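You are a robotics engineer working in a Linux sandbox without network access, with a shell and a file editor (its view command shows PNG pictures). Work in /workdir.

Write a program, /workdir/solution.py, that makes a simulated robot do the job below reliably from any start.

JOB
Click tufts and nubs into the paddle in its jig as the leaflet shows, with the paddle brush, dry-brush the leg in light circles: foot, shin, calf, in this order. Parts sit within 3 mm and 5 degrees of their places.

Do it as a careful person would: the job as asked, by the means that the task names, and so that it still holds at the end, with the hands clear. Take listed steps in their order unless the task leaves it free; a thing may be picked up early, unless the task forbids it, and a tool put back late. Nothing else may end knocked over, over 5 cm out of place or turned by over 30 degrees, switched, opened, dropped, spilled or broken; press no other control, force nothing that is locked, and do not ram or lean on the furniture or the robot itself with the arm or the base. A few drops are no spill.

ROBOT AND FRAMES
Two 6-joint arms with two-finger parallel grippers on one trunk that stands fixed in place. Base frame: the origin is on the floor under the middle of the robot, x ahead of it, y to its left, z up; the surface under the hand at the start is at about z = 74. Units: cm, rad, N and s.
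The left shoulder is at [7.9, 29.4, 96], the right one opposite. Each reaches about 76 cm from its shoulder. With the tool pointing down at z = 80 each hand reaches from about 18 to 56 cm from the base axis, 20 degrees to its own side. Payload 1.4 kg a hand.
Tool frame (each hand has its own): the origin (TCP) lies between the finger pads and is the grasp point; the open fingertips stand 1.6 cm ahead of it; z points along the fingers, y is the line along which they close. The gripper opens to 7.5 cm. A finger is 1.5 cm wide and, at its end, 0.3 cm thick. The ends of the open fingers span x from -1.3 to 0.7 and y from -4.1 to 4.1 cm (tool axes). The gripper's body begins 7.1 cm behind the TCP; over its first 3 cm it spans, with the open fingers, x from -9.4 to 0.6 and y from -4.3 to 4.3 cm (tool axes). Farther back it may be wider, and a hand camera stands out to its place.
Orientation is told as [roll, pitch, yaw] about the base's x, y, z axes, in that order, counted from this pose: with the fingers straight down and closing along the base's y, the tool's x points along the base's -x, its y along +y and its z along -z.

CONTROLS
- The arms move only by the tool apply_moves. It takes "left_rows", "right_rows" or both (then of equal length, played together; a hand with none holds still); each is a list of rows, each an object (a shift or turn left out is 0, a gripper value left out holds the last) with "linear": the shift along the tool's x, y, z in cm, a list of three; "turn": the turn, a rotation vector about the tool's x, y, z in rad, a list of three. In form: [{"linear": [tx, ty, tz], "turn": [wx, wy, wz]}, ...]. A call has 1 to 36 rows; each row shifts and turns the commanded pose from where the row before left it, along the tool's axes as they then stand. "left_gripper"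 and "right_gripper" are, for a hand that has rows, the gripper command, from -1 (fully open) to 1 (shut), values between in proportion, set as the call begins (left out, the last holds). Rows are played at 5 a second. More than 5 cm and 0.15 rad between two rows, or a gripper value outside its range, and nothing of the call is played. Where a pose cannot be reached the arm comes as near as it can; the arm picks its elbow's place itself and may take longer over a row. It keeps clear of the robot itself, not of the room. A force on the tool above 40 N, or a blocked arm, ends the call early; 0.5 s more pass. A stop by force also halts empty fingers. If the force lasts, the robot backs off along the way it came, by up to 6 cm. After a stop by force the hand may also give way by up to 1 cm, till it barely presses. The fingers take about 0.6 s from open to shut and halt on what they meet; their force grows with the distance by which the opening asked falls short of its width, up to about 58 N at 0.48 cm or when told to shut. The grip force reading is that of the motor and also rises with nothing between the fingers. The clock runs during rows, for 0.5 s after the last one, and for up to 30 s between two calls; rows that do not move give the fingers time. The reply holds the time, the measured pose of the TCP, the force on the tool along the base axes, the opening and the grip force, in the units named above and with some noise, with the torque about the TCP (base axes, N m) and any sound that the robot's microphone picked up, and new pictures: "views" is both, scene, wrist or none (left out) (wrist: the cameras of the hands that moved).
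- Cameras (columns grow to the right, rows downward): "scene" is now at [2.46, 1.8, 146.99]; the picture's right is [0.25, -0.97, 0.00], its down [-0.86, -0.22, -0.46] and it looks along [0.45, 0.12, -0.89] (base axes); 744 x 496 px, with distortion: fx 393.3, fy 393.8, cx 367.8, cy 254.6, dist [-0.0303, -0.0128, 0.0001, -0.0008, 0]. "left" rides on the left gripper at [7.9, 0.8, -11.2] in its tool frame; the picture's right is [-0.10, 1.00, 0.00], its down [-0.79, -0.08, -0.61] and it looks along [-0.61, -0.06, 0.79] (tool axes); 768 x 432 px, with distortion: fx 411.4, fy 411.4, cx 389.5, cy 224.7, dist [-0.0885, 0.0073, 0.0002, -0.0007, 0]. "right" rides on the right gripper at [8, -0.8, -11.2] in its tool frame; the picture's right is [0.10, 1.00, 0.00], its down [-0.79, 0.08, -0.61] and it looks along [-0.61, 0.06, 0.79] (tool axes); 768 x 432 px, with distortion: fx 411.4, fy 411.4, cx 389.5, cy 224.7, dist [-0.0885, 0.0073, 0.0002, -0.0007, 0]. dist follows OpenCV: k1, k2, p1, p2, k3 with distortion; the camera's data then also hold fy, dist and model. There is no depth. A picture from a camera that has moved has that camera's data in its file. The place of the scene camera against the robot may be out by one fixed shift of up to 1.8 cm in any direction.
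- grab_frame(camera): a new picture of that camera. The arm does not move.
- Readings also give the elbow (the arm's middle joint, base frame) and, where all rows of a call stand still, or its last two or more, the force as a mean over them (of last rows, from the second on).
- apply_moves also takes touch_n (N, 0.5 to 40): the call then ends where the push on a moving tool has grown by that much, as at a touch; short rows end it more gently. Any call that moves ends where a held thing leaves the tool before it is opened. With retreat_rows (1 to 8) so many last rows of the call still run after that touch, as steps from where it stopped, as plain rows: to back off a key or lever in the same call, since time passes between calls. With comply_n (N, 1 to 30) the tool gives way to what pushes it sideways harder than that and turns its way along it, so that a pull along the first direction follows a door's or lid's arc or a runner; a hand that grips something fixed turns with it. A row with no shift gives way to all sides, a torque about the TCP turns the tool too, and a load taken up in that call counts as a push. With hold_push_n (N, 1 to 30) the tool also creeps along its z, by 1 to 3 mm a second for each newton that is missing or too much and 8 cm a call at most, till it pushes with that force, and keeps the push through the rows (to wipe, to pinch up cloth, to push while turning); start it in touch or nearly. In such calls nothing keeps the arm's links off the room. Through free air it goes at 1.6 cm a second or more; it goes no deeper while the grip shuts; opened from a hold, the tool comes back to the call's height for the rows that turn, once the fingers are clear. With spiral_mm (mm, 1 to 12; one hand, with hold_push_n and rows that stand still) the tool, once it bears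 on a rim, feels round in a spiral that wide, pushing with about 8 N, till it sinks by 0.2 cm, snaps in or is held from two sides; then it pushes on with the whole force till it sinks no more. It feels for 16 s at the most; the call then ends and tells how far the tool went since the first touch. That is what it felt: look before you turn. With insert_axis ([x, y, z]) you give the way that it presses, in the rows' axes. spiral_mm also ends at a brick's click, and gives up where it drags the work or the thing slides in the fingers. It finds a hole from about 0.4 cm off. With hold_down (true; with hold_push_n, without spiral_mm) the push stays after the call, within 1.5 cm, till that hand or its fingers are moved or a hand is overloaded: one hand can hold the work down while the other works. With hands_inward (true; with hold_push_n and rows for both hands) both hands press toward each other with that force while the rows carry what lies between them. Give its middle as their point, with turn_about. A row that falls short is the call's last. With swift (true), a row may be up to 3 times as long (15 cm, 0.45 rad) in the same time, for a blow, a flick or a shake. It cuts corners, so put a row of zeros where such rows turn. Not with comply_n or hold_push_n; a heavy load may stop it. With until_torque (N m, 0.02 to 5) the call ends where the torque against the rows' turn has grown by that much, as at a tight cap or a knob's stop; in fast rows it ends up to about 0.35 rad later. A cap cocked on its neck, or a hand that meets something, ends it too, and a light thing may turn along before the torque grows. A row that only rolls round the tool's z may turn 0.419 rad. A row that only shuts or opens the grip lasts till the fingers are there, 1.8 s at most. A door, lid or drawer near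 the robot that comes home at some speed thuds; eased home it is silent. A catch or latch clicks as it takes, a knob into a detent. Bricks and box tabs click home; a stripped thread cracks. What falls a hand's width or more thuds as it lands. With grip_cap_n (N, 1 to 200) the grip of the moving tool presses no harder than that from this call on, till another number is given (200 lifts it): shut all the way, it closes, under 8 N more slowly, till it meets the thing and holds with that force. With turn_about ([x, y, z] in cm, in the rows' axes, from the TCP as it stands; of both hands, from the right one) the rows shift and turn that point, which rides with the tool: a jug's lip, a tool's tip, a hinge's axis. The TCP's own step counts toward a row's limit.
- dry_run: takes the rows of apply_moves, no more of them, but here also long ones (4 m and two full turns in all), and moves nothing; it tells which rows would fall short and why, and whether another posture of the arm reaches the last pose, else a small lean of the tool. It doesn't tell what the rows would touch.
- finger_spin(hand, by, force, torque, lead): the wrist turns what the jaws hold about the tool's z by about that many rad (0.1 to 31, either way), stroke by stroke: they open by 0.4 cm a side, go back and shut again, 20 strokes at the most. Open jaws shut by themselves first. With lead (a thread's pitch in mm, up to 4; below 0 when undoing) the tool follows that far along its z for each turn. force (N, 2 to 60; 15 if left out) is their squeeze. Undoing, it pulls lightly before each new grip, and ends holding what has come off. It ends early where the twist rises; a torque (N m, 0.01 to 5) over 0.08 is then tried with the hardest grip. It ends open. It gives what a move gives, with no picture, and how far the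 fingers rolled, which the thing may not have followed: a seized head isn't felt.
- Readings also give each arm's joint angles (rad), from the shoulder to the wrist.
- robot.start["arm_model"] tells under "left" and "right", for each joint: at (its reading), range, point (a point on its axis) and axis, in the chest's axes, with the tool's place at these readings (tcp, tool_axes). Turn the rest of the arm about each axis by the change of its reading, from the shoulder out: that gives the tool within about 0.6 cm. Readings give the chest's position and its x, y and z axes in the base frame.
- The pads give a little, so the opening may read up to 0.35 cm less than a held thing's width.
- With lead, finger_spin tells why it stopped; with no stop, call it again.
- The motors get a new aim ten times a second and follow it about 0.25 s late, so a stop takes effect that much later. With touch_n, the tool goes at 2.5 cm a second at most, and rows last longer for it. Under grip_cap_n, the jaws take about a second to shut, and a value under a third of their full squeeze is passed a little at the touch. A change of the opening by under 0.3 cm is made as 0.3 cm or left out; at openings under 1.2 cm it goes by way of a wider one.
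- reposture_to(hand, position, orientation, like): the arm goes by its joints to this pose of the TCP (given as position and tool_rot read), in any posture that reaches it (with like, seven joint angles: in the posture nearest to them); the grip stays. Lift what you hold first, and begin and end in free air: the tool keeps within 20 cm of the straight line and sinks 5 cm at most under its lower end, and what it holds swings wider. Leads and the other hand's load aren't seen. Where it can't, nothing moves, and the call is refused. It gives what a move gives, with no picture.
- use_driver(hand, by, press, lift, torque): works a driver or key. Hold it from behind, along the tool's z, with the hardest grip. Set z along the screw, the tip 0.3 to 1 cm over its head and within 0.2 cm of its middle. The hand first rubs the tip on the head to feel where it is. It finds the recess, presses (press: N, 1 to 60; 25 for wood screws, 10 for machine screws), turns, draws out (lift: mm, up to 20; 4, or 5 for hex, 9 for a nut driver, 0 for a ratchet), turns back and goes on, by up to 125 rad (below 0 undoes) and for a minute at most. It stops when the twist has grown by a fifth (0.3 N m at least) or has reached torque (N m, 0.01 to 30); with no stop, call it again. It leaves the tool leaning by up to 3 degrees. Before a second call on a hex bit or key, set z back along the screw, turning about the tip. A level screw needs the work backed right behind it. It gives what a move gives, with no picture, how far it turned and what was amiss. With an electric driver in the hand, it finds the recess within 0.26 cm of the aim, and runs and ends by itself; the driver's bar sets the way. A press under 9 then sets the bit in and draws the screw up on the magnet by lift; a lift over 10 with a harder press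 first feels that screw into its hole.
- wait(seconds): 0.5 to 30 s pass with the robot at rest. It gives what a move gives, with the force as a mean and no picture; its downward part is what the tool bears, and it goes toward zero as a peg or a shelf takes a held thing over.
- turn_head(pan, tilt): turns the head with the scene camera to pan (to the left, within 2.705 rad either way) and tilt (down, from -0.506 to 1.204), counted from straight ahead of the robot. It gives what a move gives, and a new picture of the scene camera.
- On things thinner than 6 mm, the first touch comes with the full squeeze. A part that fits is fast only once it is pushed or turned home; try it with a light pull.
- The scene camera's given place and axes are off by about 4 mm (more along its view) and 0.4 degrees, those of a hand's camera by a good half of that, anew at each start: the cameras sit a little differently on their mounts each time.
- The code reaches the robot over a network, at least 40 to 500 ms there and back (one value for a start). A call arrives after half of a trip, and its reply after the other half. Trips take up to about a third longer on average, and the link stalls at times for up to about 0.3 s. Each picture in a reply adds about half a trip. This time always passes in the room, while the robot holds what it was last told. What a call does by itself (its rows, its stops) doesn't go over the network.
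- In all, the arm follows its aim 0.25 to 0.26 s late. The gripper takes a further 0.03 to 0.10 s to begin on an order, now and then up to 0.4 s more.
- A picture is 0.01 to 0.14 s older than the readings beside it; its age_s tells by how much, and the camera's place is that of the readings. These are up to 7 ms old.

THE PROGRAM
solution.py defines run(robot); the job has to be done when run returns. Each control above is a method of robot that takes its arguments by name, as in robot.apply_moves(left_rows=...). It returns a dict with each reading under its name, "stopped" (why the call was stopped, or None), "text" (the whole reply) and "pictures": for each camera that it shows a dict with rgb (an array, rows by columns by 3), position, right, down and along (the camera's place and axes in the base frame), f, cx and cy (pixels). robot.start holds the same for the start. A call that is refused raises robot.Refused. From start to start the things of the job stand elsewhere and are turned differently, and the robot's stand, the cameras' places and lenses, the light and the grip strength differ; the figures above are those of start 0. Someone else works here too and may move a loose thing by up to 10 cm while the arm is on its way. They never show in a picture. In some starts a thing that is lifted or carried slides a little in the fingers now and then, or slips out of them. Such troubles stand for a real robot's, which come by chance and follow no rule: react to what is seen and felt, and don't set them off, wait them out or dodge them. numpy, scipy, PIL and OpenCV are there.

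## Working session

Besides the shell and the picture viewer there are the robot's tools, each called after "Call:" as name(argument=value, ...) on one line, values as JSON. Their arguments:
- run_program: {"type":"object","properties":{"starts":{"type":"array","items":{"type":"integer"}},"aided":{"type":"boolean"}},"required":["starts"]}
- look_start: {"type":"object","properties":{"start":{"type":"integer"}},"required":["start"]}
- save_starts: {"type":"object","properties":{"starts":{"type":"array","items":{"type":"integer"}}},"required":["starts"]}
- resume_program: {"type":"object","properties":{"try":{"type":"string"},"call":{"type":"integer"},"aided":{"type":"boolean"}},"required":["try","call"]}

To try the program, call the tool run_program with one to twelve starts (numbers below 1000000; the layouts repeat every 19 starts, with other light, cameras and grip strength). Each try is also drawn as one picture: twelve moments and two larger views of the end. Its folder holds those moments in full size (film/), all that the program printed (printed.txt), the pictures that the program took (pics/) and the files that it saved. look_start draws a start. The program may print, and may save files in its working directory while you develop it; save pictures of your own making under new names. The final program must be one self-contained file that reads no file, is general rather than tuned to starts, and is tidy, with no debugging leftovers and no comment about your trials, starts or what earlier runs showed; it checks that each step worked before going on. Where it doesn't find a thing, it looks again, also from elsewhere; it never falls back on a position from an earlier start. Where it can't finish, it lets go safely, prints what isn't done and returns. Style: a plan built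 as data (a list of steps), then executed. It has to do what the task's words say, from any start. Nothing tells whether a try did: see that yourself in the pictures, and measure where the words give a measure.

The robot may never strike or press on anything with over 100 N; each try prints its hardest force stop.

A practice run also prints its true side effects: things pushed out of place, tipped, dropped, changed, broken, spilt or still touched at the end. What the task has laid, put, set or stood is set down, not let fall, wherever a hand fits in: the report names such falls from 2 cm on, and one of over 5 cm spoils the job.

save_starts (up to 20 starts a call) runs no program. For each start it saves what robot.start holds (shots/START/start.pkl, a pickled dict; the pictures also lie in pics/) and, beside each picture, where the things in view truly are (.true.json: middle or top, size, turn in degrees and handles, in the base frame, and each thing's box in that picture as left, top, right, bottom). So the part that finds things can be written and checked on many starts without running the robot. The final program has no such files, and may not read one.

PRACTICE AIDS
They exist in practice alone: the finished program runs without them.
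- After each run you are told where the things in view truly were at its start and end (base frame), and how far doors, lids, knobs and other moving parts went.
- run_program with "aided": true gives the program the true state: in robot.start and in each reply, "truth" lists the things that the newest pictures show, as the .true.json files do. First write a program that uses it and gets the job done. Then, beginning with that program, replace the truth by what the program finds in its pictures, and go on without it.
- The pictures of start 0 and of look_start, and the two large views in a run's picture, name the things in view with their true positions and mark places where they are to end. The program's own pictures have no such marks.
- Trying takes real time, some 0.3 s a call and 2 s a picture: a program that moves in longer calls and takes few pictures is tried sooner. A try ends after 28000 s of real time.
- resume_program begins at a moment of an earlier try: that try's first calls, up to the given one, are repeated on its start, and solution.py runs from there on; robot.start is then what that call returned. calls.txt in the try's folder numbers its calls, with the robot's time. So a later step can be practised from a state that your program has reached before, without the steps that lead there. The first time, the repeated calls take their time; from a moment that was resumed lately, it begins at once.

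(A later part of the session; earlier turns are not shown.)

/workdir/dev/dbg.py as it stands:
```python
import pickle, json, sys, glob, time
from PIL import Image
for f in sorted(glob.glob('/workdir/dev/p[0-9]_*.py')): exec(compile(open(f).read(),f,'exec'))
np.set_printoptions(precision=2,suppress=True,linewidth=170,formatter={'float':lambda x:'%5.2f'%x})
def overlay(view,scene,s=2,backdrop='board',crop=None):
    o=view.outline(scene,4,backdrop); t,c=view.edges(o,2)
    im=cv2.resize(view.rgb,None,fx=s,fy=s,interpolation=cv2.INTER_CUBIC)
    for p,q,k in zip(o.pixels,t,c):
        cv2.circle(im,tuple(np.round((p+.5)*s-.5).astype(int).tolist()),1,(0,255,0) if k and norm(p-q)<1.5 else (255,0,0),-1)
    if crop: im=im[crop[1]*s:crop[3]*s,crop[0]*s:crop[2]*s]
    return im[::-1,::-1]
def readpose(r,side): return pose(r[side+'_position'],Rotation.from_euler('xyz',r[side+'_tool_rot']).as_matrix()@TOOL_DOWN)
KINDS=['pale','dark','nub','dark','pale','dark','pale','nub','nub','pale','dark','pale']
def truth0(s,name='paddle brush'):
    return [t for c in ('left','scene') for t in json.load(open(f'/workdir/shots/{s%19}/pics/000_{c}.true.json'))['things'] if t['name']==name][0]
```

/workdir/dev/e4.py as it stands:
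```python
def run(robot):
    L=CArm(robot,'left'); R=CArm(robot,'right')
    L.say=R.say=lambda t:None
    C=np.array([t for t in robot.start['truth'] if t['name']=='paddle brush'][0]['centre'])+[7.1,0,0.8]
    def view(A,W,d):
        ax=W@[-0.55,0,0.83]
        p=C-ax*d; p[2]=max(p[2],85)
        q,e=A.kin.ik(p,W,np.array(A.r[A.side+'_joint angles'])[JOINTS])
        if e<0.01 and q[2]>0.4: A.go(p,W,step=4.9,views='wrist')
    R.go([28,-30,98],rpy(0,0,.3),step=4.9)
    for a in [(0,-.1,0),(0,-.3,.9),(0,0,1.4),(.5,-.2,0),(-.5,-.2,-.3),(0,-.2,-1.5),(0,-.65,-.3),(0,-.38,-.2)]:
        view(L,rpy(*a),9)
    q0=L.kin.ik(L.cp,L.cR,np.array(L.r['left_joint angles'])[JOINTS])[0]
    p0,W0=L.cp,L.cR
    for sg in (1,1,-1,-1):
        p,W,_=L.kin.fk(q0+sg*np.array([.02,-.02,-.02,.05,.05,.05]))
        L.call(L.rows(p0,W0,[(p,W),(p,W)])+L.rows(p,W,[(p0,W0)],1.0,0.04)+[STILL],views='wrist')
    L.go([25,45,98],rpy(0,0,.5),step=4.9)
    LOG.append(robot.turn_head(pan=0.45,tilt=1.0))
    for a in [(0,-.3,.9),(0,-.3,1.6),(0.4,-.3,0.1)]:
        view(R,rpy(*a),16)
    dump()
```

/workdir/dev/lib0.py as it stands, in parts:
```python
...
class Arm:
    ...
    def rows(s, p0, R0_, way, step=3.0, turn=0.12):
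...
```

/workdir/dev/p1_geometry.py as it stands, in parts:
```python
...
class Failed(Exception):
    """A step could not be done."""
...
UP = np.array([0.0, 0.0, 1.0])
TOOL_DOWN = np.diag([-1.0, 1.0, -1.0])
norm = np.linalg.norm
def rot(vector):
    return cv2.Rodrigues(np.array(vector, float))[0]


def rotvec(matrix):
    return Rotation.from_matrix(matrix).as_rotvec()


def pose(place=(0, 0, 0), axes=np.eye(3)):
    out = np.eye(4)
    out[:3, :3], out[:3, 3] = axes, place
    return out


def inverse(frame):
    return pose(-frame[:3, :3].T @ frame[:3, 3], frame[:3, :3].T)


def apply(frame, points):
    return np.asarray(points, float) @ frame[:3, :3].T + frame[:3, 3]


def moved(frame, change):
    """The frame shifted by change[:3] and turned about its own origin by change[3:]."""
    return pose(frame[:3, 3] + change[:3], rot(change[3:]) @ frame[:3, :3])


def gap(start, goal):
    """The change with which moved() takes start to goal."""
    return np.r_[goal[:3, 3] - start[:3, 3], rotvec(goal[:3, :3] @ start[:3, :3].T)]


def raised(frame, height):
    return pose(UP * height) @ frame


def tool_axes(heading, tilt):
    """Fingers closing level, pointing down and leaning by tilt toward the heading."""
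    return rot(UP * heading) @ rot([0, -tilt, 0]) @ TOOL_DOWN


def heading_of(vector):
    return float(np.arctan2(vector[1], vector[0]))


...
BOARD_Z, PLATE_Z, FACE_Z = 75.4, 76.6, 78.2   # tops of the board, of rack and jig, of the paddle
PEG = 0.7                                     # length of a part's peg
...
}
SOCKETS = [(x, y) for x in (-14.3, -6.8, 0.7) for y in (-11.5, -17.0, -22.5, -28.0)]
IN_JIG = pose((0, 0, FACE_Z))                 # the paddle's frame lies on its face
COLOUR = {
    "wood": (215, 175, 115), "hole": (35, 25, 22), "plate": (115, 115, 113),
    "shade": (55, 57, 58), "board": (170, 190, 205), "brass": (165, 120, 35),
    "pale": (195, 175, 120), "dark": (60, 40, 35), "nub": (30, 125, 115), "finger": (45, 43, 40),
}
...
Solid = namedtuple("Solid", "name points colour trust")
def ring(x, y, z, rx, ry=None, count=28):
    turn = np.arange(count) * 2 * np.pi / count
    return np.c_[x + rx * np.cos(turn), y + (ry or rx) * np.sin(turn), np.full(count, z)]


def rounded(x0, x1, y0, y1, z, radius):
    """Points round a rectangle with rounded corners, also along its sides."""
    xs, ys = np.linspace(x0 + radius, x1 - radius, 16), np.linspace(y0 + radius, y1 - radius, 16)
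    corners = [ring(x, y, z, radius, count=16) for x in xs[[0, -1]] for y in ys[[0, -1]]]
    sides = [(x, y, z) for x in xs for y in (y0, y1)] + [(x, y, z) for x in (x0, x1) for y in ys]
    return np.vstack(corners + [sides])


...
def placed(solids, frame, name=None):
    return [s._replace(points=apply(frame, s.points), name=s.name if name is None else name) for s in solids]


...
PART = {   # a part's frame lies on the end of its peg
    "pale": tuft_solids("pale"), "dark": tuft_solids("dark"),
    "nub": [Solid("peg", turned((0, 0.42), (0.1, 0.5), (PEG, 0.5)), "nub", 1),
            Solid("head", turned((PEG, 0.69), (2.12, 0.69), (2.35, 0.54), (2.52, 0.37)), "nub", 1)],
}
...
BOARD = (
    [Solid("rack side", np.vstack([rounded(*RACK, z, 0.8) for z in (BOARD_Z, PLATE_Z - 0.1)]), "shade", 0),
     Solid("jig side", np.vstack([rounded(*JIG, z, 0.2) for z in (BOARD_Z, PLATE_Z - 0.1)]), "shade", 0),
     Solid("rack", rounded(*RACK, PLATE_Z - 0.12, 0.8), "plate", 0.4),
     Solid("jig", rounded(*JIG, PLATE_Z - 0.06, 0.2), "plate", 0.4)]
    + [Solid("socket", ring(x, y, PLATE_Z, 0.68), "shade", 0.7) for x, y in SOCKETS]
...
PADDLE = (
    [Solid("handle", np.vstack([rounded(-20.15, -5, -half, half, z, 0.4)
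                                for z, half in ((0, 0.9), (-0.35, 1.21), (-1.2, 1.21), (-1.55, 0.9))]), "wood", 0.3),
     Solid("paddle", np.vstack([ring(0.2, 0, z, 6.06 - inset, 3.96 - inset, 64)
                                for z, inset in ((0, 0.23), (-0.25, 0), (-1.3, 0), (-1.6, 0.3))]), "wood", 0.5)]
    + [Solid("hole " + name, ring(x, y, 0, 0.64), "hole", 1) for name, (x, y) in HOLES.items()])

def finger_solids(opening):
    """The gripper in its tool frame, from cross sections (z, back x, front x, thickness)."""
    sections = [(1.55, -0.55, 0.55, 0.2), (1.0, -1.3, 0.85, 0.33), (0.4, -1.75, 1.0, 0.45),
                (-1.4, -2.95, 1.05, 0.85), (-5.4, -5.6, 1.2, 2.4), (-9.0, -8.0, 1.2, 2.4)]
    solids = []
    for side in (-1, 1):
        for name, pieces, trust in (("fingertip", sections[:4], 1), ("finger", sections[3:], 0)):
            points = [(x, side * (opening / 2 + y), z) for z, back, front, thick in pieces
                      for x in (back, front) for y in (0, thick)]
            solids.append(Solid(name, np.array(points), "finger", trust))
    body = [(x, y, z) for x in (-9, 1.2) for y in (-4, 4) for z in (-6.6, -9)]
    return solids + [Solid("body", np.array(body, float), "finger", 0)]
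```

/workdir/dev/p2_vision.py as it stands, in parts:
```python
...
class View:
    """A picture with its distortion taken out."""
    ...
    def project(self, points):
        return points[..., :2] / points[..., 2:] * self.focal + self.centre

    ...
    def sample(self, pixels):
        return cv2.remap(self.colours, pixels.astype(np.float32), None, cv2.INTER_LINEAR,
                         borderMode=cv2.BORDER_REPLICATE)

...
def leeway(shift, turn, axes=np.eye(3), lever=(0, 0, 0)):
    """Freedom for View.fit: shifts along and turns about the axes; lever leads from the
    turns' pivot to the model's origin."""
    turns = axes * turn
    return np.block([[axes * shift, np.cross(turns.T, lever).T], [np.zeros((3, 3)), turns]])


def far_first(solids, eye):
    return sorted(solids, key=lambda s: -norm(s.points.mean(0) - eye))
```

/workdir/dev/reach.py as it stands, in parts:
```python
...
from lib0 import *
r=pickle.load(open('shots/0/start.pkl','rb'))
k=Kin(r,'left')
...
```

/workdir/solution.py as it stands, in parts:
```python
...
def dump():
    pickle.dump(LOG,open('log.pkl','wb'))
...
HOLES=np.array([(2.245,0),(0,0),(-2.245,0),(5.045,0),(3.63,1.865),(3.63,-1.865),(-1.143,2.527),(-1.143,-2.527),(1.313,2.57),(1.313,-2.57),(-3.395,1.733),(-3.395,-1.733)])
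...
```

View /workdir/v/a.png

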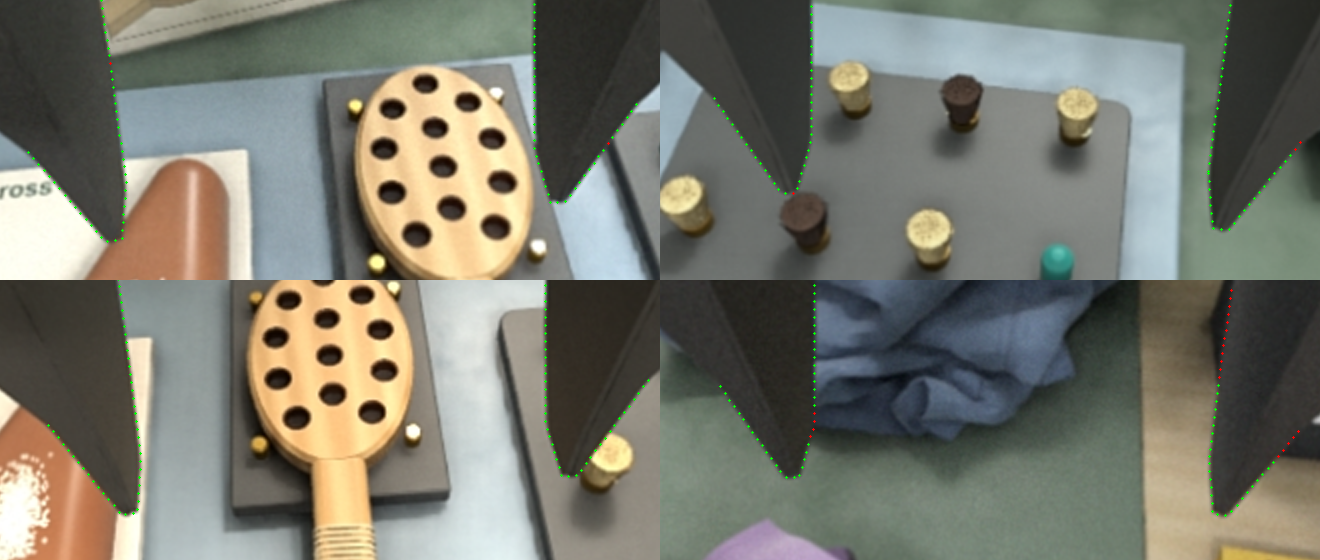

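```bash
cd /workdir && python3 - <<'E'
s=open('dev/p1_geometry.py').read()
a=s.index('def finger_solids')
s=s[:a]+'''def finger_solids(opening):
    """The gripper in its tool frame, from cross sections (z, back x, front x, thickness)."""
    sections = [(1.5, -0.57, 0.62, 0.28), (-1.41, -2.81, 0.68, 0.75), (-5.4, -5.6, 0.9, 2.7), (-9, -8, 0.9, 2.7)]
    solids = []
    for side in (-1, 1):
        for name, pieces, trust in (("fingertip", sections[:2], 1), ("finger", sections[1:], 0)):
            points = [(x, side * (opening / 2 + y), z) for z, back, front, thick in pieces
                      for x in (back, front) for y in (0, thick)]
            solids.append(Solid(name, np.array(points), "finger", trust))
    body = [(x, y, z) for x in (-9, 1.2) for y in (-4, 4) for z in (-6.6, -9)]
    return solids + [Solid("body", np.array(body, float), "finger", 0)]


'''
open('dev/p1_geometry.py','w').write(s)
E
cat > dev/p3_arm.py <<'E'
# ---------------------------------------------------------------- the arms

JOINTS = [0, 1, 3, 4, 5, 6]                         # the third reading belongs to no joint
STIFFNESS = np.array([8, 8, 8, 1, 1, 1]) * 1000.0   # of the joints, in N cm a radian
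FINGERTIP = np.array([0, 0, 1.55])
WIDE = 7.5                                          # the widest opening


class Link:
    """The robot's controls and its newest readings."""

    def __init__(self, robot):
        self.robot, self.reply = robot, robot.start

    def __call__(self, control, **arguments):
        try:
            self.reply = {**self.reply, **getattr(self.robot, control)(**arguments)}
        except self.robot.Refused as refusal:
            raise Failed(f"{control} was refused: {refusal}") from None
        return self.reply

    def view(self, camera):
        if camera not in self.reply["pictures"]:
            self("grab_frame", camera=camera)
        return View(self.reply["pictures"][camera])


class Arm:
    """One arm. Goals are true poses in the board's frame; moves are queued, then played."""

    def __init__(self, link, side):
        self.link, self.side = link, side
        model, chest = link.reply["arm_model"][side], np.array(link.reply["chest position"], float)
        self.zero, self.limits, pivots, axes = (np.array(model[key], float)[JOINTS]
                                                for key in ("at", "range", "point", "axis"))
        self.pivots, self.axes = pivots + chest, axes / norm(axes, axis=1, keepdims=True)
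        self.zero_tool = pose(model["tcp"] + chest, Rotation.from_matrix(np.array(model["tool_axes"]).T).as_matrix())
        self.base = pose()              # the robot's base, seen from the board
        self.offsets = np.zeros(6)      # what the true joint angles have beyond their readings
        self.doubt = np.diag(np.r_[0.02, 0.012, 0.012, 0.07, 0.07, 0.07, 1.5, 1.5, 1.0] ** 2)
        self.slack = np.zeros(6)        # what the last picture showed beyond base and offsets
        self.lag = np.zeros(6)          # how far the joints come to rest short of their command
        self.command, self.rows, self.settling = self.read, [], False
        self.joints = self.solve(self.read, self.zero)[0]
        self.eye = inverse(self.read) @ link.view(side).frame
        self.seen_from = None           # where the tool was when it last saw the board

    # ---- readings

    def reading(self, name):
        return np.array(self.link.reply[f"{self.side}_{name}"], float)

    @property
    def read(self):
        axes = Rotation.from_euler("xyz", self.reading("tool_rot")).as_matrix() @ TOOL_DOWN
        return pose(self.reading("position"), axes)

    @property
    def opening(self):
        return float(self.reading("opening"))

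    @property
    def frame(self):
        return moved(self.base @ self.forward(self.joints + self.offsets)[0], self.slack)

    @property
    def camera(self):
        return self.frame @ self.eye

    def bearing(self, place):
        """The heading from the shoulder to a place."""
        return heading_of(np.asarray(place)[:2] - apply(self.base, self.pivots[0])[:2])

    # ---- kinematics

    def forward(self, joints):
        """The tool's pose and Jacobian in the base frame."""
        chain, pivots, axes = pose(), [], []
        for pivot, axis, angle in zip(self.pivots, self.axes, joints - self.zero):
            pivots.append(apply(chain, pivot))
            axes.append(chain[:3, :3] @ axis)
            turn = chain[:3, :3] @ rot(axis * angle)
            chain = pose(pivots[-1] - turn @ pivot, turn)
        tool = chain @ self.zero_tool
        return tool, np.hstack([np.cross(axes, tool[:3, 3] - pivots), axes]).T

    def solve(self, tool, joints, offsets=0.0):
        """The joint readings that come nearest to a pose in the base frame, and whether they reach it."""
        weights = np.array([1, 1, 1, 20, 20, 20])
        for _ in range(25):
            reached, jacobian = self.forward(joints + offsets)
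            miss, jacobian = gap(reached, tool) * weights, jacobian * weights[:, None]
            if norm(miss) < 2e-3:
                break
            step = np.linalg.solve(jacobian.T @ jacobian + 0.3 * np.eye(6), jacobian.T @ miss)
            joints = np.clip(joints + step * min(1, 0.4 / np.abs(step).max()), *self.limits.T)
        return joints, norm(miss) < 0.02

    def joints_for(self, goal):
        return self.solve(inverse(self.base) @ moved(goal, -self.slack), self.joints, self.offsets)

    def reaches(self, goal):
        """Whether the goal is reached with a bent elbow and room left in all joints."""
        joints, reached = self.joints_for(goal)
        return reached and joints[2] > 0.6 and np.min(np.abs(self.limits.T - joints)) > 0.1

    def correct(self, seen):
        """Kalman update of the joint offsets and of the base's place from a seen tool pose."""
        change, base = np.zeros(9), self.base
        for _ in range(3):
            tool, jacobian = self.forward(self.joints + self.offsets + change[:6])
            slopes = np.hstack([np.kron(np.eye(2), base[:3, :3]) @ jacobian, np.eye(6, 3)])
            noise = np.diag(np.repeat([0.15, 0.008], 3) ** 2)
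            gain = self.doubt @ slopes.T @ np.linalg.inv(slopes @ self.doubt @ slopes.T + noise)
            change = gain @ (gap(pose(change[6:]) @ base @ tool, seen) + slopes @ change)
        self.offsets, self.base = self.offsets + change[:6], pose(change[6:]) @ base
        self.doubt += np.diag(np.repeat([0.001, 0.006, 0.01], 3) ** 2) - gain @ slopes @ self.doubt
        self.slack = gap(self.base @ self.forward(self.joints + self.offsets)[0], seen)
        self.seen_from = seen[:3, 3]

    # ---- moves

    def queue(self, end, pace=1.0):
        """Rows on a straight line to a commanded pose; pace is the share of full speed."""
        start, change = self.command, gap(self.command, end)
        count = max(1, int(np.ceil(max(norm(change[:3]) / 4.8, norm(change[3:]) / 0.145) / pace)))
        for share in np.arange(1, count + 1) / count:
            target = moved(start, change * share)
            step, self.command = inverse(self.command) @ target, target
            self.rows.append({"linear": step[:3, 3].tolist(), "turn": rotvec(step[:3, :3]).tolist()})
        self.settling = False
        return self

    def pause(self, rows=1):
        self.rows += [{"linear": [0, 0, 0]}] * rows
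        return self

    def command_for(self, goal):
        return self.forward(self.joints_for(goal)[0] + self.lag)[0]

    def to(self, goal, pace=1.0):
        return self.queue(self.command_for(goal), pace)

    def rise(self, height, pace=0.4):
        return self.queue(raised(self.command, height), pace)

    def settle_on(self, goal, point=FINGERTIP, pace=1.0):
        """Brings a point of the tool straight down to its place while all joints turn, each the
        same way every time. Friction and play then leave the same lag, which is allowed for."""
        across = goal[:3, 1]
        swing = rot(0.05 * np.cross(across, UP) + 0.008 * across - 0.015 * UP) @ goal[:3, :3]
        self.to(pose(apply(goal, point) + 1.5 * UP - swing @ point, swing), pace).pause().to(goal, 0.13).pause()
        self.settling = True
        return self

    def press(self, start, point, newtons):
        """Leads the command so far beyond start that a point of the tool presses straight down."""
        tool, jacobian = self.forward(self.joints + self.offsets)
        load = np.r_[-UP, np.cross(tool[:3, :3] @ point, -UP)] * newtons
        joints = self.solve(start, self.joints)[0] + jacobian.T @ load / STIFFNESS
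        return self.queue(self.forward(joints)[0], 0.25)

    def play(self, opening=None, **options):
        """Plays the queued rows and sets the opening as they begin; True if nothing stopped them."""
        rows, self.rows = self.rows or self.pause().rows, []
        if opening is not None:
            options[self.side + "_gripper"] = float(np.clip(1 - 2 * opening / WIDE, -1, 1))
        for first in range(0, len(rows), 36):
            reply = self.link("apply_moves", **{self.side + "_rows": rows[first:first + 36]}, **options)
            self.joints = self.solve(self.read, self.reading("joint angles")[JOINTS])[0]
            if reply["stopped"] or "out of reach" in reply["text"] or "now the measured" in reply["text"]:
                self.command, self.settling = self.read, False
                return False
        if self.settling:
            self.lag = np.clip(self.solve(self.command, self.joints)[0] - self.joints, -0.04, 0.04)
        self.settling = False
        return True

    def miss(self, goal, point=FINGERTIP):
        """From where a point of the tool is to where it would be at the goal."""
        return apply(goal, point) - apply(self.frame, point)


E
cat > dev/p4_bench.py <<'E'
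# ---------------------------------------------------------------- where everything is

class Thing:
    """Something loose. It rides with its holder (an arm or the paddle), if it has one."""

    def __init__(self, kind, frame):
        self.kind, self.holder, self.offset = kind, None, frame

    @property
    def frame(self):
        return self.holder.frame @ self.offset if self.holder else self.offset

    def put(self, frame, holder=None):
        self.holder, self.offset = holder, inverse(holder.frame) @ frame if holder else frame


def level(shift, turn):
    """Shifts and turns, as for leeway(), of something that slides on a level surface."""
    return np.array([shift, shift, 0]), turn * UP


class Bench:
    """What is known of the robot and the things, kept up to date from pictures."""

    def __init__(self, robot):
        self.link = Link(robot)
        self.left, self.right = self.arms = Arm(self.link, "left"), Arm(self.link, "right")
        self.paddle = Thing("paddle", IN_JIG)
        self.parts = []
        self.filled = {}                # hole name: the part that was clicked into it
        self.view = self.viewer = None  # the newest hand picture and the arm that took it

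    def other(self, arm):
        return self.right if arm is self.left else self.left

    def part_solids(self, parts, eye):
        solids = []
        for part in sorted(parts, key=lambda p: -norm(p.frame[:3, 3] - eye)):
            pieces = PART[part.kind] if part.holder in self.arms else PART[part.kind][1:]
            solids += far_first(placed(pieces, part.frame, part), eye)
        return solids

    def fit(self, solids, origin, freedom, reach=0, behind=(), front=(), **options):
        """Fits solids to the newest hand picture. All is in the board's frame, the result too:
        where the frame origin goes with them. freedom is the arguments of leeway()."""
        camera = self.viewer.camera
        back = inverse(camera)
        fit = self.view.fit(placed(solids, inverse(origin)), back @ origin,
                            np.kron(np.eye(2), back[:3, :3]) @ leeway(*freedom), reach,
                            placed(behind, back), placed(front, back), **options)
        return fit._replace(frame=camera @ fit.frame)

    def layers(self):
        """The solids of the board, the paddle and the viewing hand, each with its parts."""
        arm = self.viewer
        eye = arm.camera[:3, 3]
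        loose, fitted, held = (self.part_solids([p for p in self.parts if p.holder is holder], eye)
                               for holder in (None, self.paddle, arm))
        return (BOARD + loose, placed(PADDLE, self.paddle.frame) + fitted,
                placed(finger_solids(arm.opening), arm.frame) + held)

    def look(self, arm):
        """Finds from a new picture where the hand truly is, and how the paddle lies in its jig."""
        self.view, self.viewer = self.link.view(arm.side), arm
        known = arm.seen_from is not None and norm(arm.frame[:3, 3] - arm.seen_from) < 40
        for reaches in ((15,), (60, 9))[not known:] + ((120, 21, 9),):
            if self.find_hand(reaches):
                break
        else:
            return False
        if norm(arm.frame[:2, 3]) < 12:
            board, paddle, hand = self.layers()
            on_board = self.fit(board, IN_JIG, level(0.2, 0.015), 6, front=paddle + hand)
            on_paddle = self.fit(paddle, self.paddle.frame, level(0.2, 0.015), 6, board, hand)
            if min(on_board.support, on_paddle.support) > 0.45:
                self.paddle.put(IN_JIG @ inverse(on_board.frame) @ on_paddle.frame)
                self.find_hand((6,))
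        return True

    def find_hand(self, reaches):
        arm = self.viewer
        board, paddle, hand = self.layers()
        tool, shown = arm.frame, pose()
        for reach in reaches:
            fit = self.fit(placed(board + paddle, shown), tool, (1, 0.05), reach, front=hand)
            shown = fit.frame @ inverse(tool) @ shown
        if fit.support > 0.5:
            arm.correct(inverse(shown) @ tool)
        return fit.support > 0.5

    def fit_part(self, part, freedom, reach=0):
        """Fits one part, turning it about its head, to the newest hand picture."""
        arm = self.viewer
        eye = arm.camera[:3, 3]
        solids = self.part_solids(self.parts, eye)
        mine = [index for index, solid in enumerate(solids) if solid.name is part]
        behind = (BOARD + placed(PADDLE, self.paddle.frame) + solids[:mine[0]]
                  + placed(finger_solids(arm.opening), arm.frame))
        return self.fit(solids[mine[0]:mine[-1] + 1], part.frame, freedom, reach, behind, solids[mine[-1] + 1:],
                        spacing=2.0)


def park(bench, arm):
    """Takes the open hand up and out to its own side."""
    side = np.sign(arm.pivots[0, 1])
    spot = pose(arm.pivots[0] + (21, 15 * side, 6), tool_axes(0.6 * side, 0.1))
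    if norm(gap(arm.command, spot)) > 1:
        arm.rise(max(0, spot[2, 3] - 4 - arm.command[2, 3]), 0.7).queue(spot).play()


def search_from_above(view, camera, sketch, height, turns):
    """The level pose at which a sketch (solids, lowest first) best matches the picture."""
    pitch = 0.5
    low, high = sketch[0].points.min(0)[:2], sketch[0].points.max(0)[:2]
    pattern = np.zeros((*np.round((high - low) / pitch).astype(int), 3), np.float32)
    for solid in sketch:
        corners = np.round((solid.points[:, :2] - low)[:, ::-1] / pitch * 8).astype(np.int32)
        cv2.fillConvexPoly(pattern, cv2.convexHull(corners), (CHANNELS @ COLOUR[solid.colour]).tolist(), shift=3)
    middle = camera[:3, 3] + camera[:3, 2] * (height - camera[2, 3]) / camera[2, 2]
    steps = np.arange(-70, 70, pitch)
    grid = np.stack(np.meshgrid(steps, steps, [height], indexing="ij"), -1)[:, :, 0]
    found = []
    for turn in turns:
        frame = pose((*middle[:2], 0), rot(UP * turn))
        points = apply(inverse(camera) @ frame, grid)
        points[..., 2] = np.maximum(points[..., 2], 1)
        match = cv2.matchTemplate(view.sample(view.project(points)), pattern, cv2.TM_CCOEFF_NORMED)
        row, column = np.unravel_index(match.argmax(), match.shape)
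        found.append((match.max(), frame @ pose((steps[row] - low[0], steps[column] - low[1], 0))))
    return max(found, key=lambda entry: entry[0])[1]


def board_in(view):
    """The board's pose in the scene camera's frame, or None."""
    model = BOARD + placed(PADDLE, IN_JIG)
    sketch = [Solid("board", rounded(-21, 8, -32, 7, BOARD_Z, 0.1), "board", 0)] + model
    frame = inverse(view.frame) @ search_from_above(view, view.frame, sketch, PLATE_Z, np.arange(-0.8, 0.81, 0.08))
    for reach in (12, 3):
        fit = view.fit(model, frame, leeway(1.5, np.array([0.004, 0.004, 0.05]), frame[:3, :3], -frame[:3, 2] * PLATE_Z),
                       reach, spacing=2.0)
        frame = fit.frame
    plain = min(fit.by_name.get(name, (0, 0))[0] for name in ("rack", "jig", "paddle")) > 0.7
    return frame if plain else None


def colour_at(view, back, points):
    """The middling colour at some points of the board's frame."""
    pixels = np.clip(view.project(apply(back, points)), 0, view.size - 1)
    return np.median(view.rgb[tuple(np.round(pixels).astype(int).T[::-1])], axis=0)


def unlikeness(colour, plate, kind):
    """How far a colour, taken against that of the grey rack, is from a kind's."""
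    ratio = np.log((colour + 15) / (plate + 15) * np.add(COLOUR["plate"], 15) / np.add(COLOUR[kind], 15))
    return norm(ratio - 0.6 * ratio.mean())


def find_board(bench):
    """Finds the board and what stands in the rack, and where each hand camera truly sits."""
    for arm in bench.arms:
        fit = bench.link.view(arm.side).fit(finger_solids(arm.opening), inverse(arm.eye), leeway(0.17, 0.001), 12,
                                            backdrop="plate")
        if fit.support > 0.5:
            arm.eye = inverse(fit.frame)
    for arm in bench.arms:
        park(bench, arm)
    pan, tilt = bench.link.reply["head pan, tilt"]
    for aside, down in ((0, 0), (0.3, -0.1), (-0.3, -0.1), (0.7, -0.2), (-0.7, -0.2), (0, -0.4)):
        bench.link("turn_head", pan=float(pan + aside), tilt=float(min(tilt + down, 1.2)))
        view = bench.link.view("scene")
        board = board_in(view)
        if board is not None:
            break
    else:
        raise Failed("the board is not to be seen")
    for arm in bench.arms:
        seen = view.frame @ board @ IN_JIG
        arm.base = IN_JIG @ inverse(pose(seen[:3, 3], rot(UP * heading_of(seen[:3, 0]))))
    kinds = [kind for kind, _ in LEAFLET]
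    costs = [[unlikeness(colour_at(view, board, ring(x, y, PLATE_Z + 1.6, 0.25)),
                         colour_at(view, board, ring(x, y, PLATE_Z, 2.2)), kind) for kind in kinds]
             for x, y in SOCKETS]
    bench.parts = [Thing(kinds[column], pose((*SOCKETS[row], PLATE_Z - PEG)))
                   for row, column in zip(*linear_sum_assignment(costs))]


E
python3 - <<'E'
s=open('/workdir/dev/p1_geometry.py').read()
s=s.replace('''SOCKETS = [(x, y)''','''LEAFLET = (   # which part goes where, in the leaflet's order
    [("nub", hole) for hole in ("middle far", "middle", "middle near")] + [("pale", "tip")]
    + [("dark", f"{pair} {side}") for pair in ("first", "third") for side in ("right", "left")]
    + [("pale", f"{pair} {side}") for pair in ("second", "fourth") for side in ("right", "left")])
SOCKETS = [(x, y)''')
open('/workdir/dev/p1_geometry.py','w').write(s)
E
cat > dev/t4.py <<'E'
exec(open('dev/dbg.py').read())
def test(p,s):
    v=View(p); t=time.time(); b=board_in(v); t=time.time()-t
    if b is None: print(s,None); return
    w=v.frame@b@IN_JIG; T=np.array(truth0(s)['centre'])
    kinds=[k for k,_ in LEAFLET]
    costs=np.array([[unlikeness(colour_at(v,b,ring(x,y,PLATE_Z+1.6,.25)),colour_at(v,b,ring(x,y,PLATE_Z,2.2)),k) for k in kinds] for x,y in SOCKETS])
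    r,c=linear_sum_assignment(costs)
    print(s,w[:3,3]-T,rotvec(w[:3,:3])*57,[kinds[i] for i in c]==KINDS,costs[r,c].max().round(2),round(t,2))
for s in range(19): 
    r=pickle.load(open(f'shots/{s}/start.pkl','rb')); print(r['head pan, tilt'],end=' '); test(r['pictures']['scene'],s)
for s in (4,5,14,15):
    test([r for r in pickle.load(open(f'runs/005_start{s}/log.pkl','rb')) if 'scene' in r['pictures']][-1]['pictures']['scene'],s)
class R: start=r
A=Arm(Link(R),'left')
for p,t in (((40,15,80),.28),((30,10,79),.28),((50,10,80),.28),((58,5,80),.5),((57,-7,79),.66)):
    g=pose(p,tool_axes(A.bearing(p),t)); ac=g[:3,1]
    for yaw in (-.03,0,.03):
        sw=rot(0.05*np.cross(ac,UP)+.008*ac+yaw*UP)@g[:3,:3]
        q=A.joints_for(g)[0]; print(q,yaw,(A.joints_for(pose(apply(g,FINGERTIP)+1.5*UP-sw@FINGERTIP,sw))[0]-q)*1000)
E
python3 dev/t4.py
```

```text
[0.25, 1.087] 0 [ 6.27 -0.52 -0.26] [-0.22  0.15 -0.03] True 0.57 0.33
[0.272, 0.986] 1 None
[0.305, 1.045] 2 None
[0.03, 1.107] 3 None
[-0.065, 1.127] 4 [ 6.18  0.24  0.16] [-0.03  0.06 -0.48] True 0.45 0.31
[0.527, 0.958] 5 [ 7.39 -0.94 -0.44] [-0.16  0.22 -0.54] True 0.44 0.3
[0.321, 1.115] 6 None
[0.623, 1.117] 7 [ 6.90  0.66  1.42] [-0.06  0.04 -0.04] True 0.53 0.29
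[0.353, 1.14] 8 None
[0.016, 0.909] 9 [ 9.40 -0.88  0.06] [-0.02 -0.03 -0.49] False 0.52 0.29
[0.379, 1.004] 10 None
[-0.04, 1.121] 11 [ 5.63  0.33  0.36] [-0.06  0.04 -0.17] True 0.46 0.28
[0.625, 1.075] 12 None
[0.229, 1.086] 13 None
[0.393, 1.094] 14 None
[0.274, 1.115] 15 None
[0.194, 0.897] 16 [ 7.48  0.72  0.60] [-0.07  0.08 -0.06] True 0.53 0.27
[0.466, 1.093] 17 None
[0.021, 1.093] 18 None
4 [ 5.96  0.27  0.12] [-0.08  0.18 -0.44] True 0.44 0.27
5 [ 7.41 -0.95 -0.42] [-0.13  0.18 -0.59] True 0.42 0.27
14 [ 7.08 -1.30  1.05] [-0.12  0.02 -0.10] True 0.45 0.29
15 [ 6.18  2.10  0.55] [-0.07  0.13  0.34] True 0.48 0.3
[ 0.42  0.49  1.96  0.41  1.57 -0.00] -0.03 [24.70 -26.21 -30.84 65.24 46.56 -18.70]
[ 0.42  0.49  1.96  0.41  1.57 -0.00] 0 [25.28 -25.60 -31.82 66.37 54.89 10.75]
[ 0.42  0.49  1.96  0.41  1.57 -0.00] 0.03 [25.85 -24.93 -32.93 67.80 63.20 40.21]
[ 0.69  0.34  2.25  0.28  1.57 -0.00] -0.03 [29.40 -35.57 -29.09 73.03 47.83 -14.16]
[ 0.69  0.34  2.25  0.28  1.57 -0.00] 0 [30.09 -34.97 -29.98 74.11 56.18 15.39]
[ 0.69  0.34  2.25  0.28  1.57 -0.00] 0.03 [30.76 -34.31 -30.99 75.50 64.51 44.96]
[ 0.43  0.87  1.29  0.70  1.57  0.00] -0.03 [18.97 -12.69 -39.36 59.99 45.02 -24.23]
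[ 0.43  0.87  1.29  0.70  1.57  0.00] 0 [19.41 -11.89 -40.86 61.38 53.32  5.09]
[ 0.43  0.87  1.29  0.70  1.57  0.00] 0.03 [19.85 -10.99 -42.55 63.11 61.59 34.42]
[ 0.45  1.08  0.93  0.62  1.57  0.00] -0.03 [14.15 -5.30 -52.02 65.00 36.38 -37.72]
[ 0.45  1.08  0.93  0.62  1.57  0.00] 0 [16.82 -4.22 -54.04 66.45 51.92 -8.97]
[ 0.45  1.08  0.93  0.62  1.57  0.00] 0.03 [19.48 -2.67 -57.02 68.85 67.44 19.80]
[ 0.63  1.23  0.75  0.50  1.57  0.00] -0.03 [11.10 -3.40 -56.47 67.51 28.05 -45.46]
[ 0.63  1.23  0.75  0.50  1.57  0.00] 0 [15.14 -2.15 -58.78 68.85 48.80 -18.47]
[ 0.63  1.23  0.75  0.50  1.57  0.00] 0.03 [19.17  0.05 -63.07 71.80 69.54  8.54]
```

```bash
cd /workdir && sed -i 's/rot(0.05 \* np.cross(across, UP) + 0.008 \* across - 0.015 \* UP)/rot(0.045 * np.cross(goal[:3, 1], UP) + 0.04 * UP)/; /^        across = goal\[:3, 1\]$/d' dev/p3_arm.py
cat > dev/p5_assembly.py <<'E'
# ---------------------------------------------------------------- clicking the parts in

CARRY_Z = 81.8    # a carried part's foot clears the fitted tufts at this height


def grip_on(kind, heading, tilt, depth):
    """The tool's pose in the frame of an upright part that it holds so deep below the top."""
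    axes = tool_axes(heading, tilt)
    return pose(UP * (HEIGHT[kind] - depth) - axes @ (FINGERTIP + (0.1, 0, 0)), axes)


def least_tilt(arm, place):
    """The hand leans outward the more, the farther it has to reach."""
    for tilt in np.arange(0.28, 0.8, 0.03):
        goal = pose(place) @ grip_on("pale", arm.bearing(place), tilt, 1.0)
        if arm.reaches(raised(goal, 3)):
            return tilt
    return 9.0


def finger_room(tool, opening, parts):
    """The least gap between the fingers and some upright parts."""
    shares = np.linspace(0, 1, 12)[:, None, None]
    room = 9.0
    for solid in finger_solids(opening)[:3:2]:
        lower, upper = solid.points[:4], solid.points[4:]
        rungs = (lower + shares * (upper - lower))[:, None]
        points = apply(tool, rungs[..., :2, :] + shares * (rungs[..., 2:, :] - rungs[..., :2, :])).reshape(-1, 3)
        for part in parts:
            local = apply(inverse(part.frame), points)
            room = min(room, np.maximum(norm(local[:, :2], axis=1) - WIDTH[part.kind] / 2,
                                        local[:, 2] - HEIGHT[part.kind]).min())
    return room


def seat(bench, hole):
    """The pose of a part that is home in a hole."""
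    return bench.paddle.frame @ pose((*HOLES[hole], -PEG))


def choose_part(bench, kind, hole):
    """The part, arm and tilt for a hole, such that the hands need lean little for the whole kind."""
    parts = [p for p in bench.parts if p.kind == kind and p.holder is None]
    holes = [h for k, h in LEAFLET if k == kind and h not in bench.filled]
    at_parts, at_holes = (np.array([[least_tilt(arm, frame[:3, 3]) for arm in bench.arms] for frame in frames])
                          for frames in ([p.frame for p in parts], [seat(bench, h) for h in holes]))
    tilts = np.maximum(at_holes[:, None], at_parts)
    costs = tilts + [0.06 * (arm is not (bench.viewer or bench.left)) for arm in bench.arms]
    row = holes.index(hole)
    column = dict(zip(*linear_sum_assignment(costs.min(2) ** 2)))[row]
    side = costs[row, column].argmin()
    if tilts[row, column, side] > 1:
        raise Failed("the part is out of reach")
    return parts[column], bench.arms[side], tilts[row, column, side]


def way_in(bench, arm, kind, hole, tilt):
    """The heading and depth of grip that leave the fingers most room between the fitted parts."""
    home = pose(seat(bench, hole)[:3, 3])
    options = []
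    for aside in np.arange(-0.75, 0.76, 0.125):
        heading = arm.bearing(home[:3, 3]) + aside
        if aside == 0 or arm.reaches(raised(home @ grip_on(kind, heading, tilt, 1.0), 2)):
            for depth in (0.8, 1.0, 1.2):
                room = finger_room(home @ grip_on(kind, heading, tilt, depth), WIDTH[kind], bench.filled.values())
                options.append((min(room, 0.35) + 0.2 * depth - 0.1 * abs(aside), heading, depth))
    return max(options)[1:]


def must_look(bench, arm):
    if not bench.look(arm):
        arm.rise(2).play(views="wrist")
        if not bench.look(arm):
            raise Failed("the hand camera doesn't find the board")


def guide(bench, arm, goal, point, tolerance, after_look=None, tries=5):
    """Settles a point of the tool on goal(), looking and correcting till it is within tolerance."""
    for attempt in range(tries):
        arm.settle_on(goal(), point()).play(views="wrist")
        must_look(bench, arm)
        if after_look:
            after_look()
        if norm(arm.miss(goal(), point()) * (1, 1, 0.5)) < tolerance * (1 + 0.25 * attempt):
            return True
    return False


def pick(bench, arm, part, heading, tilt, depth):
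    """Takes an upright part out of its socket."""
    def goal():
        return pose(part.frame[:3, 3]) @ grip_on(part.kind, heading, tilt, depth)

    if bench.viewer is not arm:
        park(bench, bench.other(arm))
        arm.to(raised(goal(), 9)).pause().play(views="wrist")
        must_look(bench, arm)
    arm.to(raised(goal(), CARRY_Z - part.frame[2, 3])).settle_on(raised(goal(), 2)).play(3.6, views="wrist")
    must_look(bench, arm)
    if bench.fit_part(part, level(0.1, 0), 3).support < 0.4:
        raise Failed("the part is not in its socket")
    guide(bench, arm, goal, lambda: FINGERTIP, 0.14)
    arm.pause(2).play(0, views="wrist")
    must_look(bench, arm)
    fit = bench.fit_part(part, (np.array([0.06, 0.06, 0.01]), np.array([0.03, 0.03, 0])), 3)
    if abs(arm.opening + 0.2 - WIDTH[part.kind]) > 0.35:
        raise Failed("the fingers missed the part")
    part.put(fit.frame, arm)
    arm.rise(1, 0.12).rise(CARRY_Z - fit.frame[2, 3] - 0.5).pause()


def check_held(bench, part):
    """Looks whether the part has slid in the fingers."""
    arm = part.holder
    if arm.opening < 0.8:
        raise Failed("the part slipped out")
    lever = part.frame[:3, 3] - apply(arm.frame, FINGERTIP - (0, 0, 0.5))
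    sight = part.frame[:3, 3] - arm.camera[:3, 3]
    across = arm.frame[:3, 1]
    upward = np.cross(sight, across) / norm(sight)
    axes = np.array([upward, across, np.cross(upward, across)]).T
    fit = bench.fit_part(part, (np.array([0.1, 0.05, 0.005]), np.array([0.02, 0.005, 0.02]), axes, lever), 9)
    if fit.support > 0.5:
        part.put(fit.frame, arm)


def over_hole(bench, part, hole, heading, height):
    """The tool pose that holds the part upright with its foot so high above its seat."""
    axis = part.offset[:3, 2]
    axes = tool_axes(heading, np.arctan2(-axis[0], -axis[2]))
    axes = rot(np.cross(axes @ axis, UP)) @ axes
    return pose(seat(bench, hole)[:3, 3] + UP * height - axes @ part.offset[:3, 3], axes)


def insert(bench, arm, part, hole, heading):
    """Lowers the held part into its hole and presses till it clicks."""
    def goal(height):
        return over_hole(bench, part, hole, heading, height)

    def foot():
        return part.offset[:3, 3]

    arm.to(goal(CARRY_Z - FACE_Z + PEG)).settle_on(goal(2.8), foot()).play(views="wrist")
    must_look(bench, arm)
    check_held(bench, part)
    for _ in range(3):
        guide(bench, arm, lambda: goal(PEG + 0.35), foot, 0.07, lambda: check_held(bench, part))
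        arm.rise(arm.miss(goal(0.2), foot())[2], 0.06).pause().play(views="wrist")
        must_look(bench, arm)
        check_held(bench, part)
        if arm.miss(goal(0), foot())[2] > -0.5:
            break
    else:
        raise Failed("the peg doesn't find its hole")
    start = arm.command
    for newtons in (18, 26, 34):
        arm.press(raised(start, -0.2), foot(), newtons).play(views="wrist")
        clicked = "snap" in bench.link.reply["text"]
        bench.look(arm)
        if clicked:
            break
    arm.queue(start, 0.25).pause().play(views="wrist")
    bench.look(arm)
    arm.play(WIDTH[part.kind] + 0.4)
    part.put(seat(bench, hole), bench.paddle)
    arm.rise(1.5, 0.15).rise(3).pause().play(views="wrist")
    must_look(bench, arm)
    return clicked


def click_in(bench, kind, hole):
    part, arm, tilt = choose_part(bench, kind, hole)
    heading, depth = way_in(bench, arm, kind, hole, tilt)
    pick(bench, arm, part, arm.bearing(part.frame[:3, 3]), tilt, depth)
    if not insert(bench, arm, part, hole, heading):
        print("NO CLICK")
    bench.filled[hole] = part


E
cat > dev/p9_plan.py <<'E'
# ---------------------------------------------------------------- the plan

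PLAN = (
    [("find the board", find_board, ())]
    + [(f"click a {kind} part into the {hole} hole", click_in, (kind, hole)) for kind, hole in LEAFLET]
)


def run(robot):
    bench = Bench(robot)
    for index, (title, step, arguments) in enumerate(PLAN):
        try:
            step(bench, *arguments)
        except Failed as trouble:
            print(f"Could not {title}: {trouble}.")
            print("Not done: " + "; ".join(entry[0] for entry in PLAN[index:]) + ".")
            return
    print("Done.")
E
cat > dev/z_debug.py <<'E'


# ======== DEV ONLY
import pickle, traceback, time, io, sys
np.set_printoptions(precision=2, suppress=True, linewidth=200, formatter={'float': lambda x: '%.2f' % x})
_LOG = []; _OUT = []; _B = []
def note(*a): _OUT.append(' '.join(str(round(x, 2)) if isinstance(x, float) else str(x) for x in a))
def _wrap(owner, name, after=None, before=None):
    d = globals() if owner is None else None
    if d is not None and name not in d: return
    f = d[name] if d is not None else getattr(owner, name)
    def g(*a, **k):
        pre = before(*a, **k) if before else None
        r = f(*a, **k)
        if after: after(r, pre, *a, **k)
        return r
    if d is not None: d[name] = g
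    else: setattr(owner, name, g)
def _strip(r):
    return {**r, 'pictures': {c: {k: v for k, v in p.items() if k != 'rgb'} for c, p in r['pictures'].items()}}
_N = [0]
def _call(r, pre, link, control, **k):
    _LOG.append((control, k, _strip(r))); _N[0] += len(r['pictures'])
    sides = [s for s in ('left', 'right') if s + '_rows' in k]
    extra = [l for l in r['text'].split('\n') if not l.startswith(('left_', 'right_', 'chest', 'head', 'clock', 'left joints', 'right joints')) and l not in ('done', 'taken', 'moved')]
    note('  #%d p%d t%.1f' % (len(_LOG) - 1, _N[0], r['clock']), control if not sides else '', *['%s%d open %.2f F%s' % (s[0].upper(), len(k[s + '_rows']), r[s + '_opening'], r[s + '_ft_force']) for s in sides], ' | '.join(extra)[:300])
_wrap(Link, '__call__', _call)
_wrap(Arm, 'correct', before=lambda a, seen: note('      fix', apply(seen, FINGERTIP) - apply(a.frame, FINGERTIP), np.degrees(gap(a.frame, seen)[3:]), 'tip', apply(seen, FINGERTIP), 'sup', _S[0]))
_S = [0]
def _fit(r, pre, *a, **k): _S[0] = r.support
_wrap(View, 'fit', _fit)
_wrap(Arm, 'miss', lambda r, pre, a, *x: note('      miss', r, 'lag', np.round(a.lag * 1000).astype(int)))
_wrap(Bench, 'look', lambda r, pre, b, a: r or note('      LOOK FAILED', _S[0]))
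_wrap(Bench, '__init__', lambda r, pre, b, robot: _B.append(b))
_wrap(Bench, 'fit_part', lambda r, pre, b, p, *x: note('      part', p.kind, r.support, gap(p.frame, r.frame) * [1, 1, 1, 57, 57, 57], 'paddle', gap(IN_JIG, b.paddle.frame)[[0, 1, 5]] * [1, 1, 57]))
_wrap(None, 'pick', before=lambda b, a, p, *x: note('PICK', a.side, p.kind, p.frame[:3, 3], np.array(x)))
_wrap(None, 'insert', lambda r, *a: note('INSERTED', r), before=lambda b, a, p, *x: note('INSERT', *x))
def _step(title, f):
    def g(b, *a):
        note('==', title); return f(b, *a)
    return g
_run = run
def run(robot):
    global PLAN
    PLAN = [(t, _step(t, f), a) for t, f, a in PLAN]
    _LOG.append(('start', {}, _strip(robot.start))); _N[0] = 2
    try: _run(robot)
    except Exception:
        note(traceback.format_exc()); print(traceback.format_exc()[-600:])
    finally:
        if not hasattr(robot, 'replay'):
            pickle.dump(_LOG, open('log.pkl', 'wb')); open('notes.txt', 'w').write('\n'.join(_OUT) + '\n')
E
cat > dev/build.sh <<'E'
#!/bin/bash
# build.sh [extra dev files...]  -> solution.py ; "final" for no debug tail
cd /workdir
cat dev/p[0-9]_*.py > solution.py
if [ "$1" != final ]; then cat dev/z_debug.py "$@" >> solution.py; fi
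python3 -c "exec(open('solution.py').read())" && wc -l solution.py
mkdir -p old; cp solution.py old/sol_$(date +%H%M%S).py
E
chmod +x dev/build.sh; dev/build.sh
cat > dev/t5.py <<'E'
exec(open('dev/dbg.py').read())
class R: start=pickle.load(open('shots/0/start.pkl','rb'))
for C in ((46.4,15.3),(56.4,20.3),(56.4,5.3),(51.4,10.3)):
    b=Bench(R)
    for a in b.arms: a.base=pose((-C[0],-C[1],0))
    b.parts=[Thing(k,pose((*s,75.9))) for k,s in zip(KINDS,SOCKETS)]
    print(C)
    for kind,hole in LEAFLET:
        t=time.time(); p,a,tilt=choose_part(b,kind,hole); h,d=way_in(b,a,kind,hole,tilt)
        print(' ',hole,a.side,p.frame[:2,3],'tilt %.0f head %.0f aside %.0f depth %.1f room %.2f  %.1fs'%(tilt*57.3,h*57.3,(h-a.bearing(seat(b,hole)[:3,3]))*57.3,d,finger_room(seat(b,hole)@grip_on(kind,h,tilt,d),WIDTH[kind],b.filled.values()),time.time()-t))
        p.put(seat(b,hole),b.paddle); b.filled[hole]=p; b.viewer=a
E
python3 dev/t5.py
```

```text
941 solution.py
(46.4, 15.3)
  middle far left [-14.30 -22.50] tilt 16 head -19 aside 0 depth 1.2 room 9.00  0.2s
  middle left [-6.80 -28.00] tilt 16 head -13 aside 7 depth 1.2 room 0.35  0.1s
  middle near left [ 0.70 -11.50] tilt 16 head -7 aside 14 depth 1.2 room 0.45  0.1s
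  tip left [-14.30 -11.50] tilt 16 head -18 aside 0 depth 1.2 room 0.92  0.3s
  first right left [-14.30 -17.00] tilt 16 head 22 aside 43 depth 1.0 room 0.16  0.3s
  first left left [-14.30 -28.00] tilt 16 head -45 aside -29 depth 1.0 room 0.33  0.2s
  third right left [-6.80 -17.00] tilt 16 head -24 aside 0 depth 1.2 room 0.56  0.1s
  third left left [ 0.70 -22.50] tilt 19 head -17 aside 0 depth 1.2 room 0.56  0.1s
  second right left [-6.80 -11.50] tilt 16 head 6 aside 29 depth 1.2 room 0.39  0.2s
  second left left [-6.80 -22.50] tilt 16 head -16 aside 0 depth 1.2 room 0.43  0.2s
  fourth right right [ 0.70 -28.00] tilt 25 head 21 aside -29 depth 1.0 room 0.17  0.1s
  fourth left left [ 0.70 -17.00] tilt 16 head -12 aside 7 depth 1.0 room 0.16  0.1s
(56.4, 20.3)
  middle far left [-14.30 -22.50] tilt 16 head -10 aside 0 depth 1.2 room 9.00  0.4s
  middle left [ 0.70 -11.50] tilt 19 head -11 aside 0 depth 1.2 room 0.47  0.3s
  middle near left [-6.80 -28.00] tilt 25 head -11 aside 0 depth 1.2 room 0.60  0.1s
  tip left [ 0.70 -17.00] tilt 25 head -10 aside 0 depth 1.2 room 0.86  0.7s
  first right left [ 0.70 -22.50] tilt 30 head 31 aside 43 depth 1.2 room 0.29  0.5s
  first left left [-14.30 -17.00] tilt 18 head -37 aside -29 depth 1.2 room 0.31  0.3s
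  third right left [-14.30 -28.00] tilt 16 head -14 aside 0 depth 1.2 room 0.45  0.2s
  third left left [-6.80 -17.00] tilt 16 head -8 aside 0 depth 1.2 room 0.49  0.1s
  second right left [-14.30 -11.50] tilt 16 head 8 aside 21 depth 1.2 room 0.43  0.5s
  second left left [-6.80 -11.50] tilt 16 head -8 aside 0 depth 1.2 room 0.42  0.4s
  fourth right left [-6.80 -22.50] tilt 16 head -28 aside -14 depth 1.2 room 0.11  0.3s
  fourth left left [ 0.70 -28.00] tilt 37 head -17 aside -7 depth 1.2 room 0.36  0.2s
(56.4, 5.3)
  middle far left [ 0.70 -11.50] tilt 35 head -25 aside 0 depth 1.2 room 9.00  0.4s
  middle left [-14.30 -22.50] tilt 28 head -26 aside 0 depth 1.2 room 0.50  0.3s
  middle near right [-6.80 -28.00] tilt 30 head 36 aside 0 depth 1.2 room 0.40  0.2s
  tip left [-14.30 -11.50] tilt 32 head -24 aside 0 depth 1.2 room 0.61  0.6s
  first right left [-6.80 -17.00] tilt 30 head -26 aside 0 depth 1.0 room 0.10  0.6s
  first left left [-14.30 -28.00] tilt 38 head -44 aside -21 depth 1.2 room 0.34  0.4s
  third right right [ 0.70 -22.50] tilt 28 head 34 aside 0 depth 1.2 room 0.68  0.3s
  third left left [-14.30 -17.00] tilt 19 head -24 aside 0 depth 1.2 room 0.64  0.1s
  second right right [-6.80 -22.50] tilt 33 head 11 aside -21 depth 0.8 room 0.27  0.5s
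  second left left [-6.80 -11.50] tilt 21 head -9 aside 14 depth 1.2 room 0.37  0.4s
  fourth right right [ 0.70 -17.00] tilt 25 head 21 aside -14 depth 1.0 room 0.16  0.3s
  fourth left right [ 0.70 -28.00] tilt 30 head 31 aside -7 depth 1.2 room 0.10  0.2s
(51.4, 10.3)
  middle far left [-14.30 -22.50] tilt 16 head -22 aside 0 depth 1.2 room 9.00  0.2s
  middle left [ 0.70 -11.50] tilt 19 head -23 aside 0 depth 1.2 room 0.34  0.2s
  middle near left [-6.80 -28.00] tilt 32 head -25 aside 0 depth 1.2 room 0.63  0.1s
  tip left [-6.80 -22.50] tilt 23 head -21 aside 0 depth 1.2 room 0.79  0.4s
  first right left [-14.30 -17.00] tilt 16 head -24 aside 0 depth 1.2 room 0.03  0.4s
  first left left [-14.30 -28.00] tilt 23 head -34 aside -14 depth 1.2 room 0.32  0.3s
  third right right [ 0.70 -22.50] tilt 26 head 41 aside 0 depth 1.2 room 0.63  0.2s
  third left left [-6.80 -17.00] tilt 16 head -21 aside 0 depth 1.2 room 0.55  0.1s
  second right left [-14.30 -11.50] tilt 16 head 10 aside 36 depth 1.2 room 0.46  0.3s
  second left left [-6.80 -11.50] tilt 16 head -20 aside 0 depth 1.2 room 0.36  0.3s
  fourth right right [ 0.70 -28.00] tilt 23 head 57 aside 14 depth 1.2 room 0.06  0.2s
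  fourth left right [ 0.70 -17.00] tilt 28 head 31 aside -14 depth 1.2 room 0.11  0.1s
```

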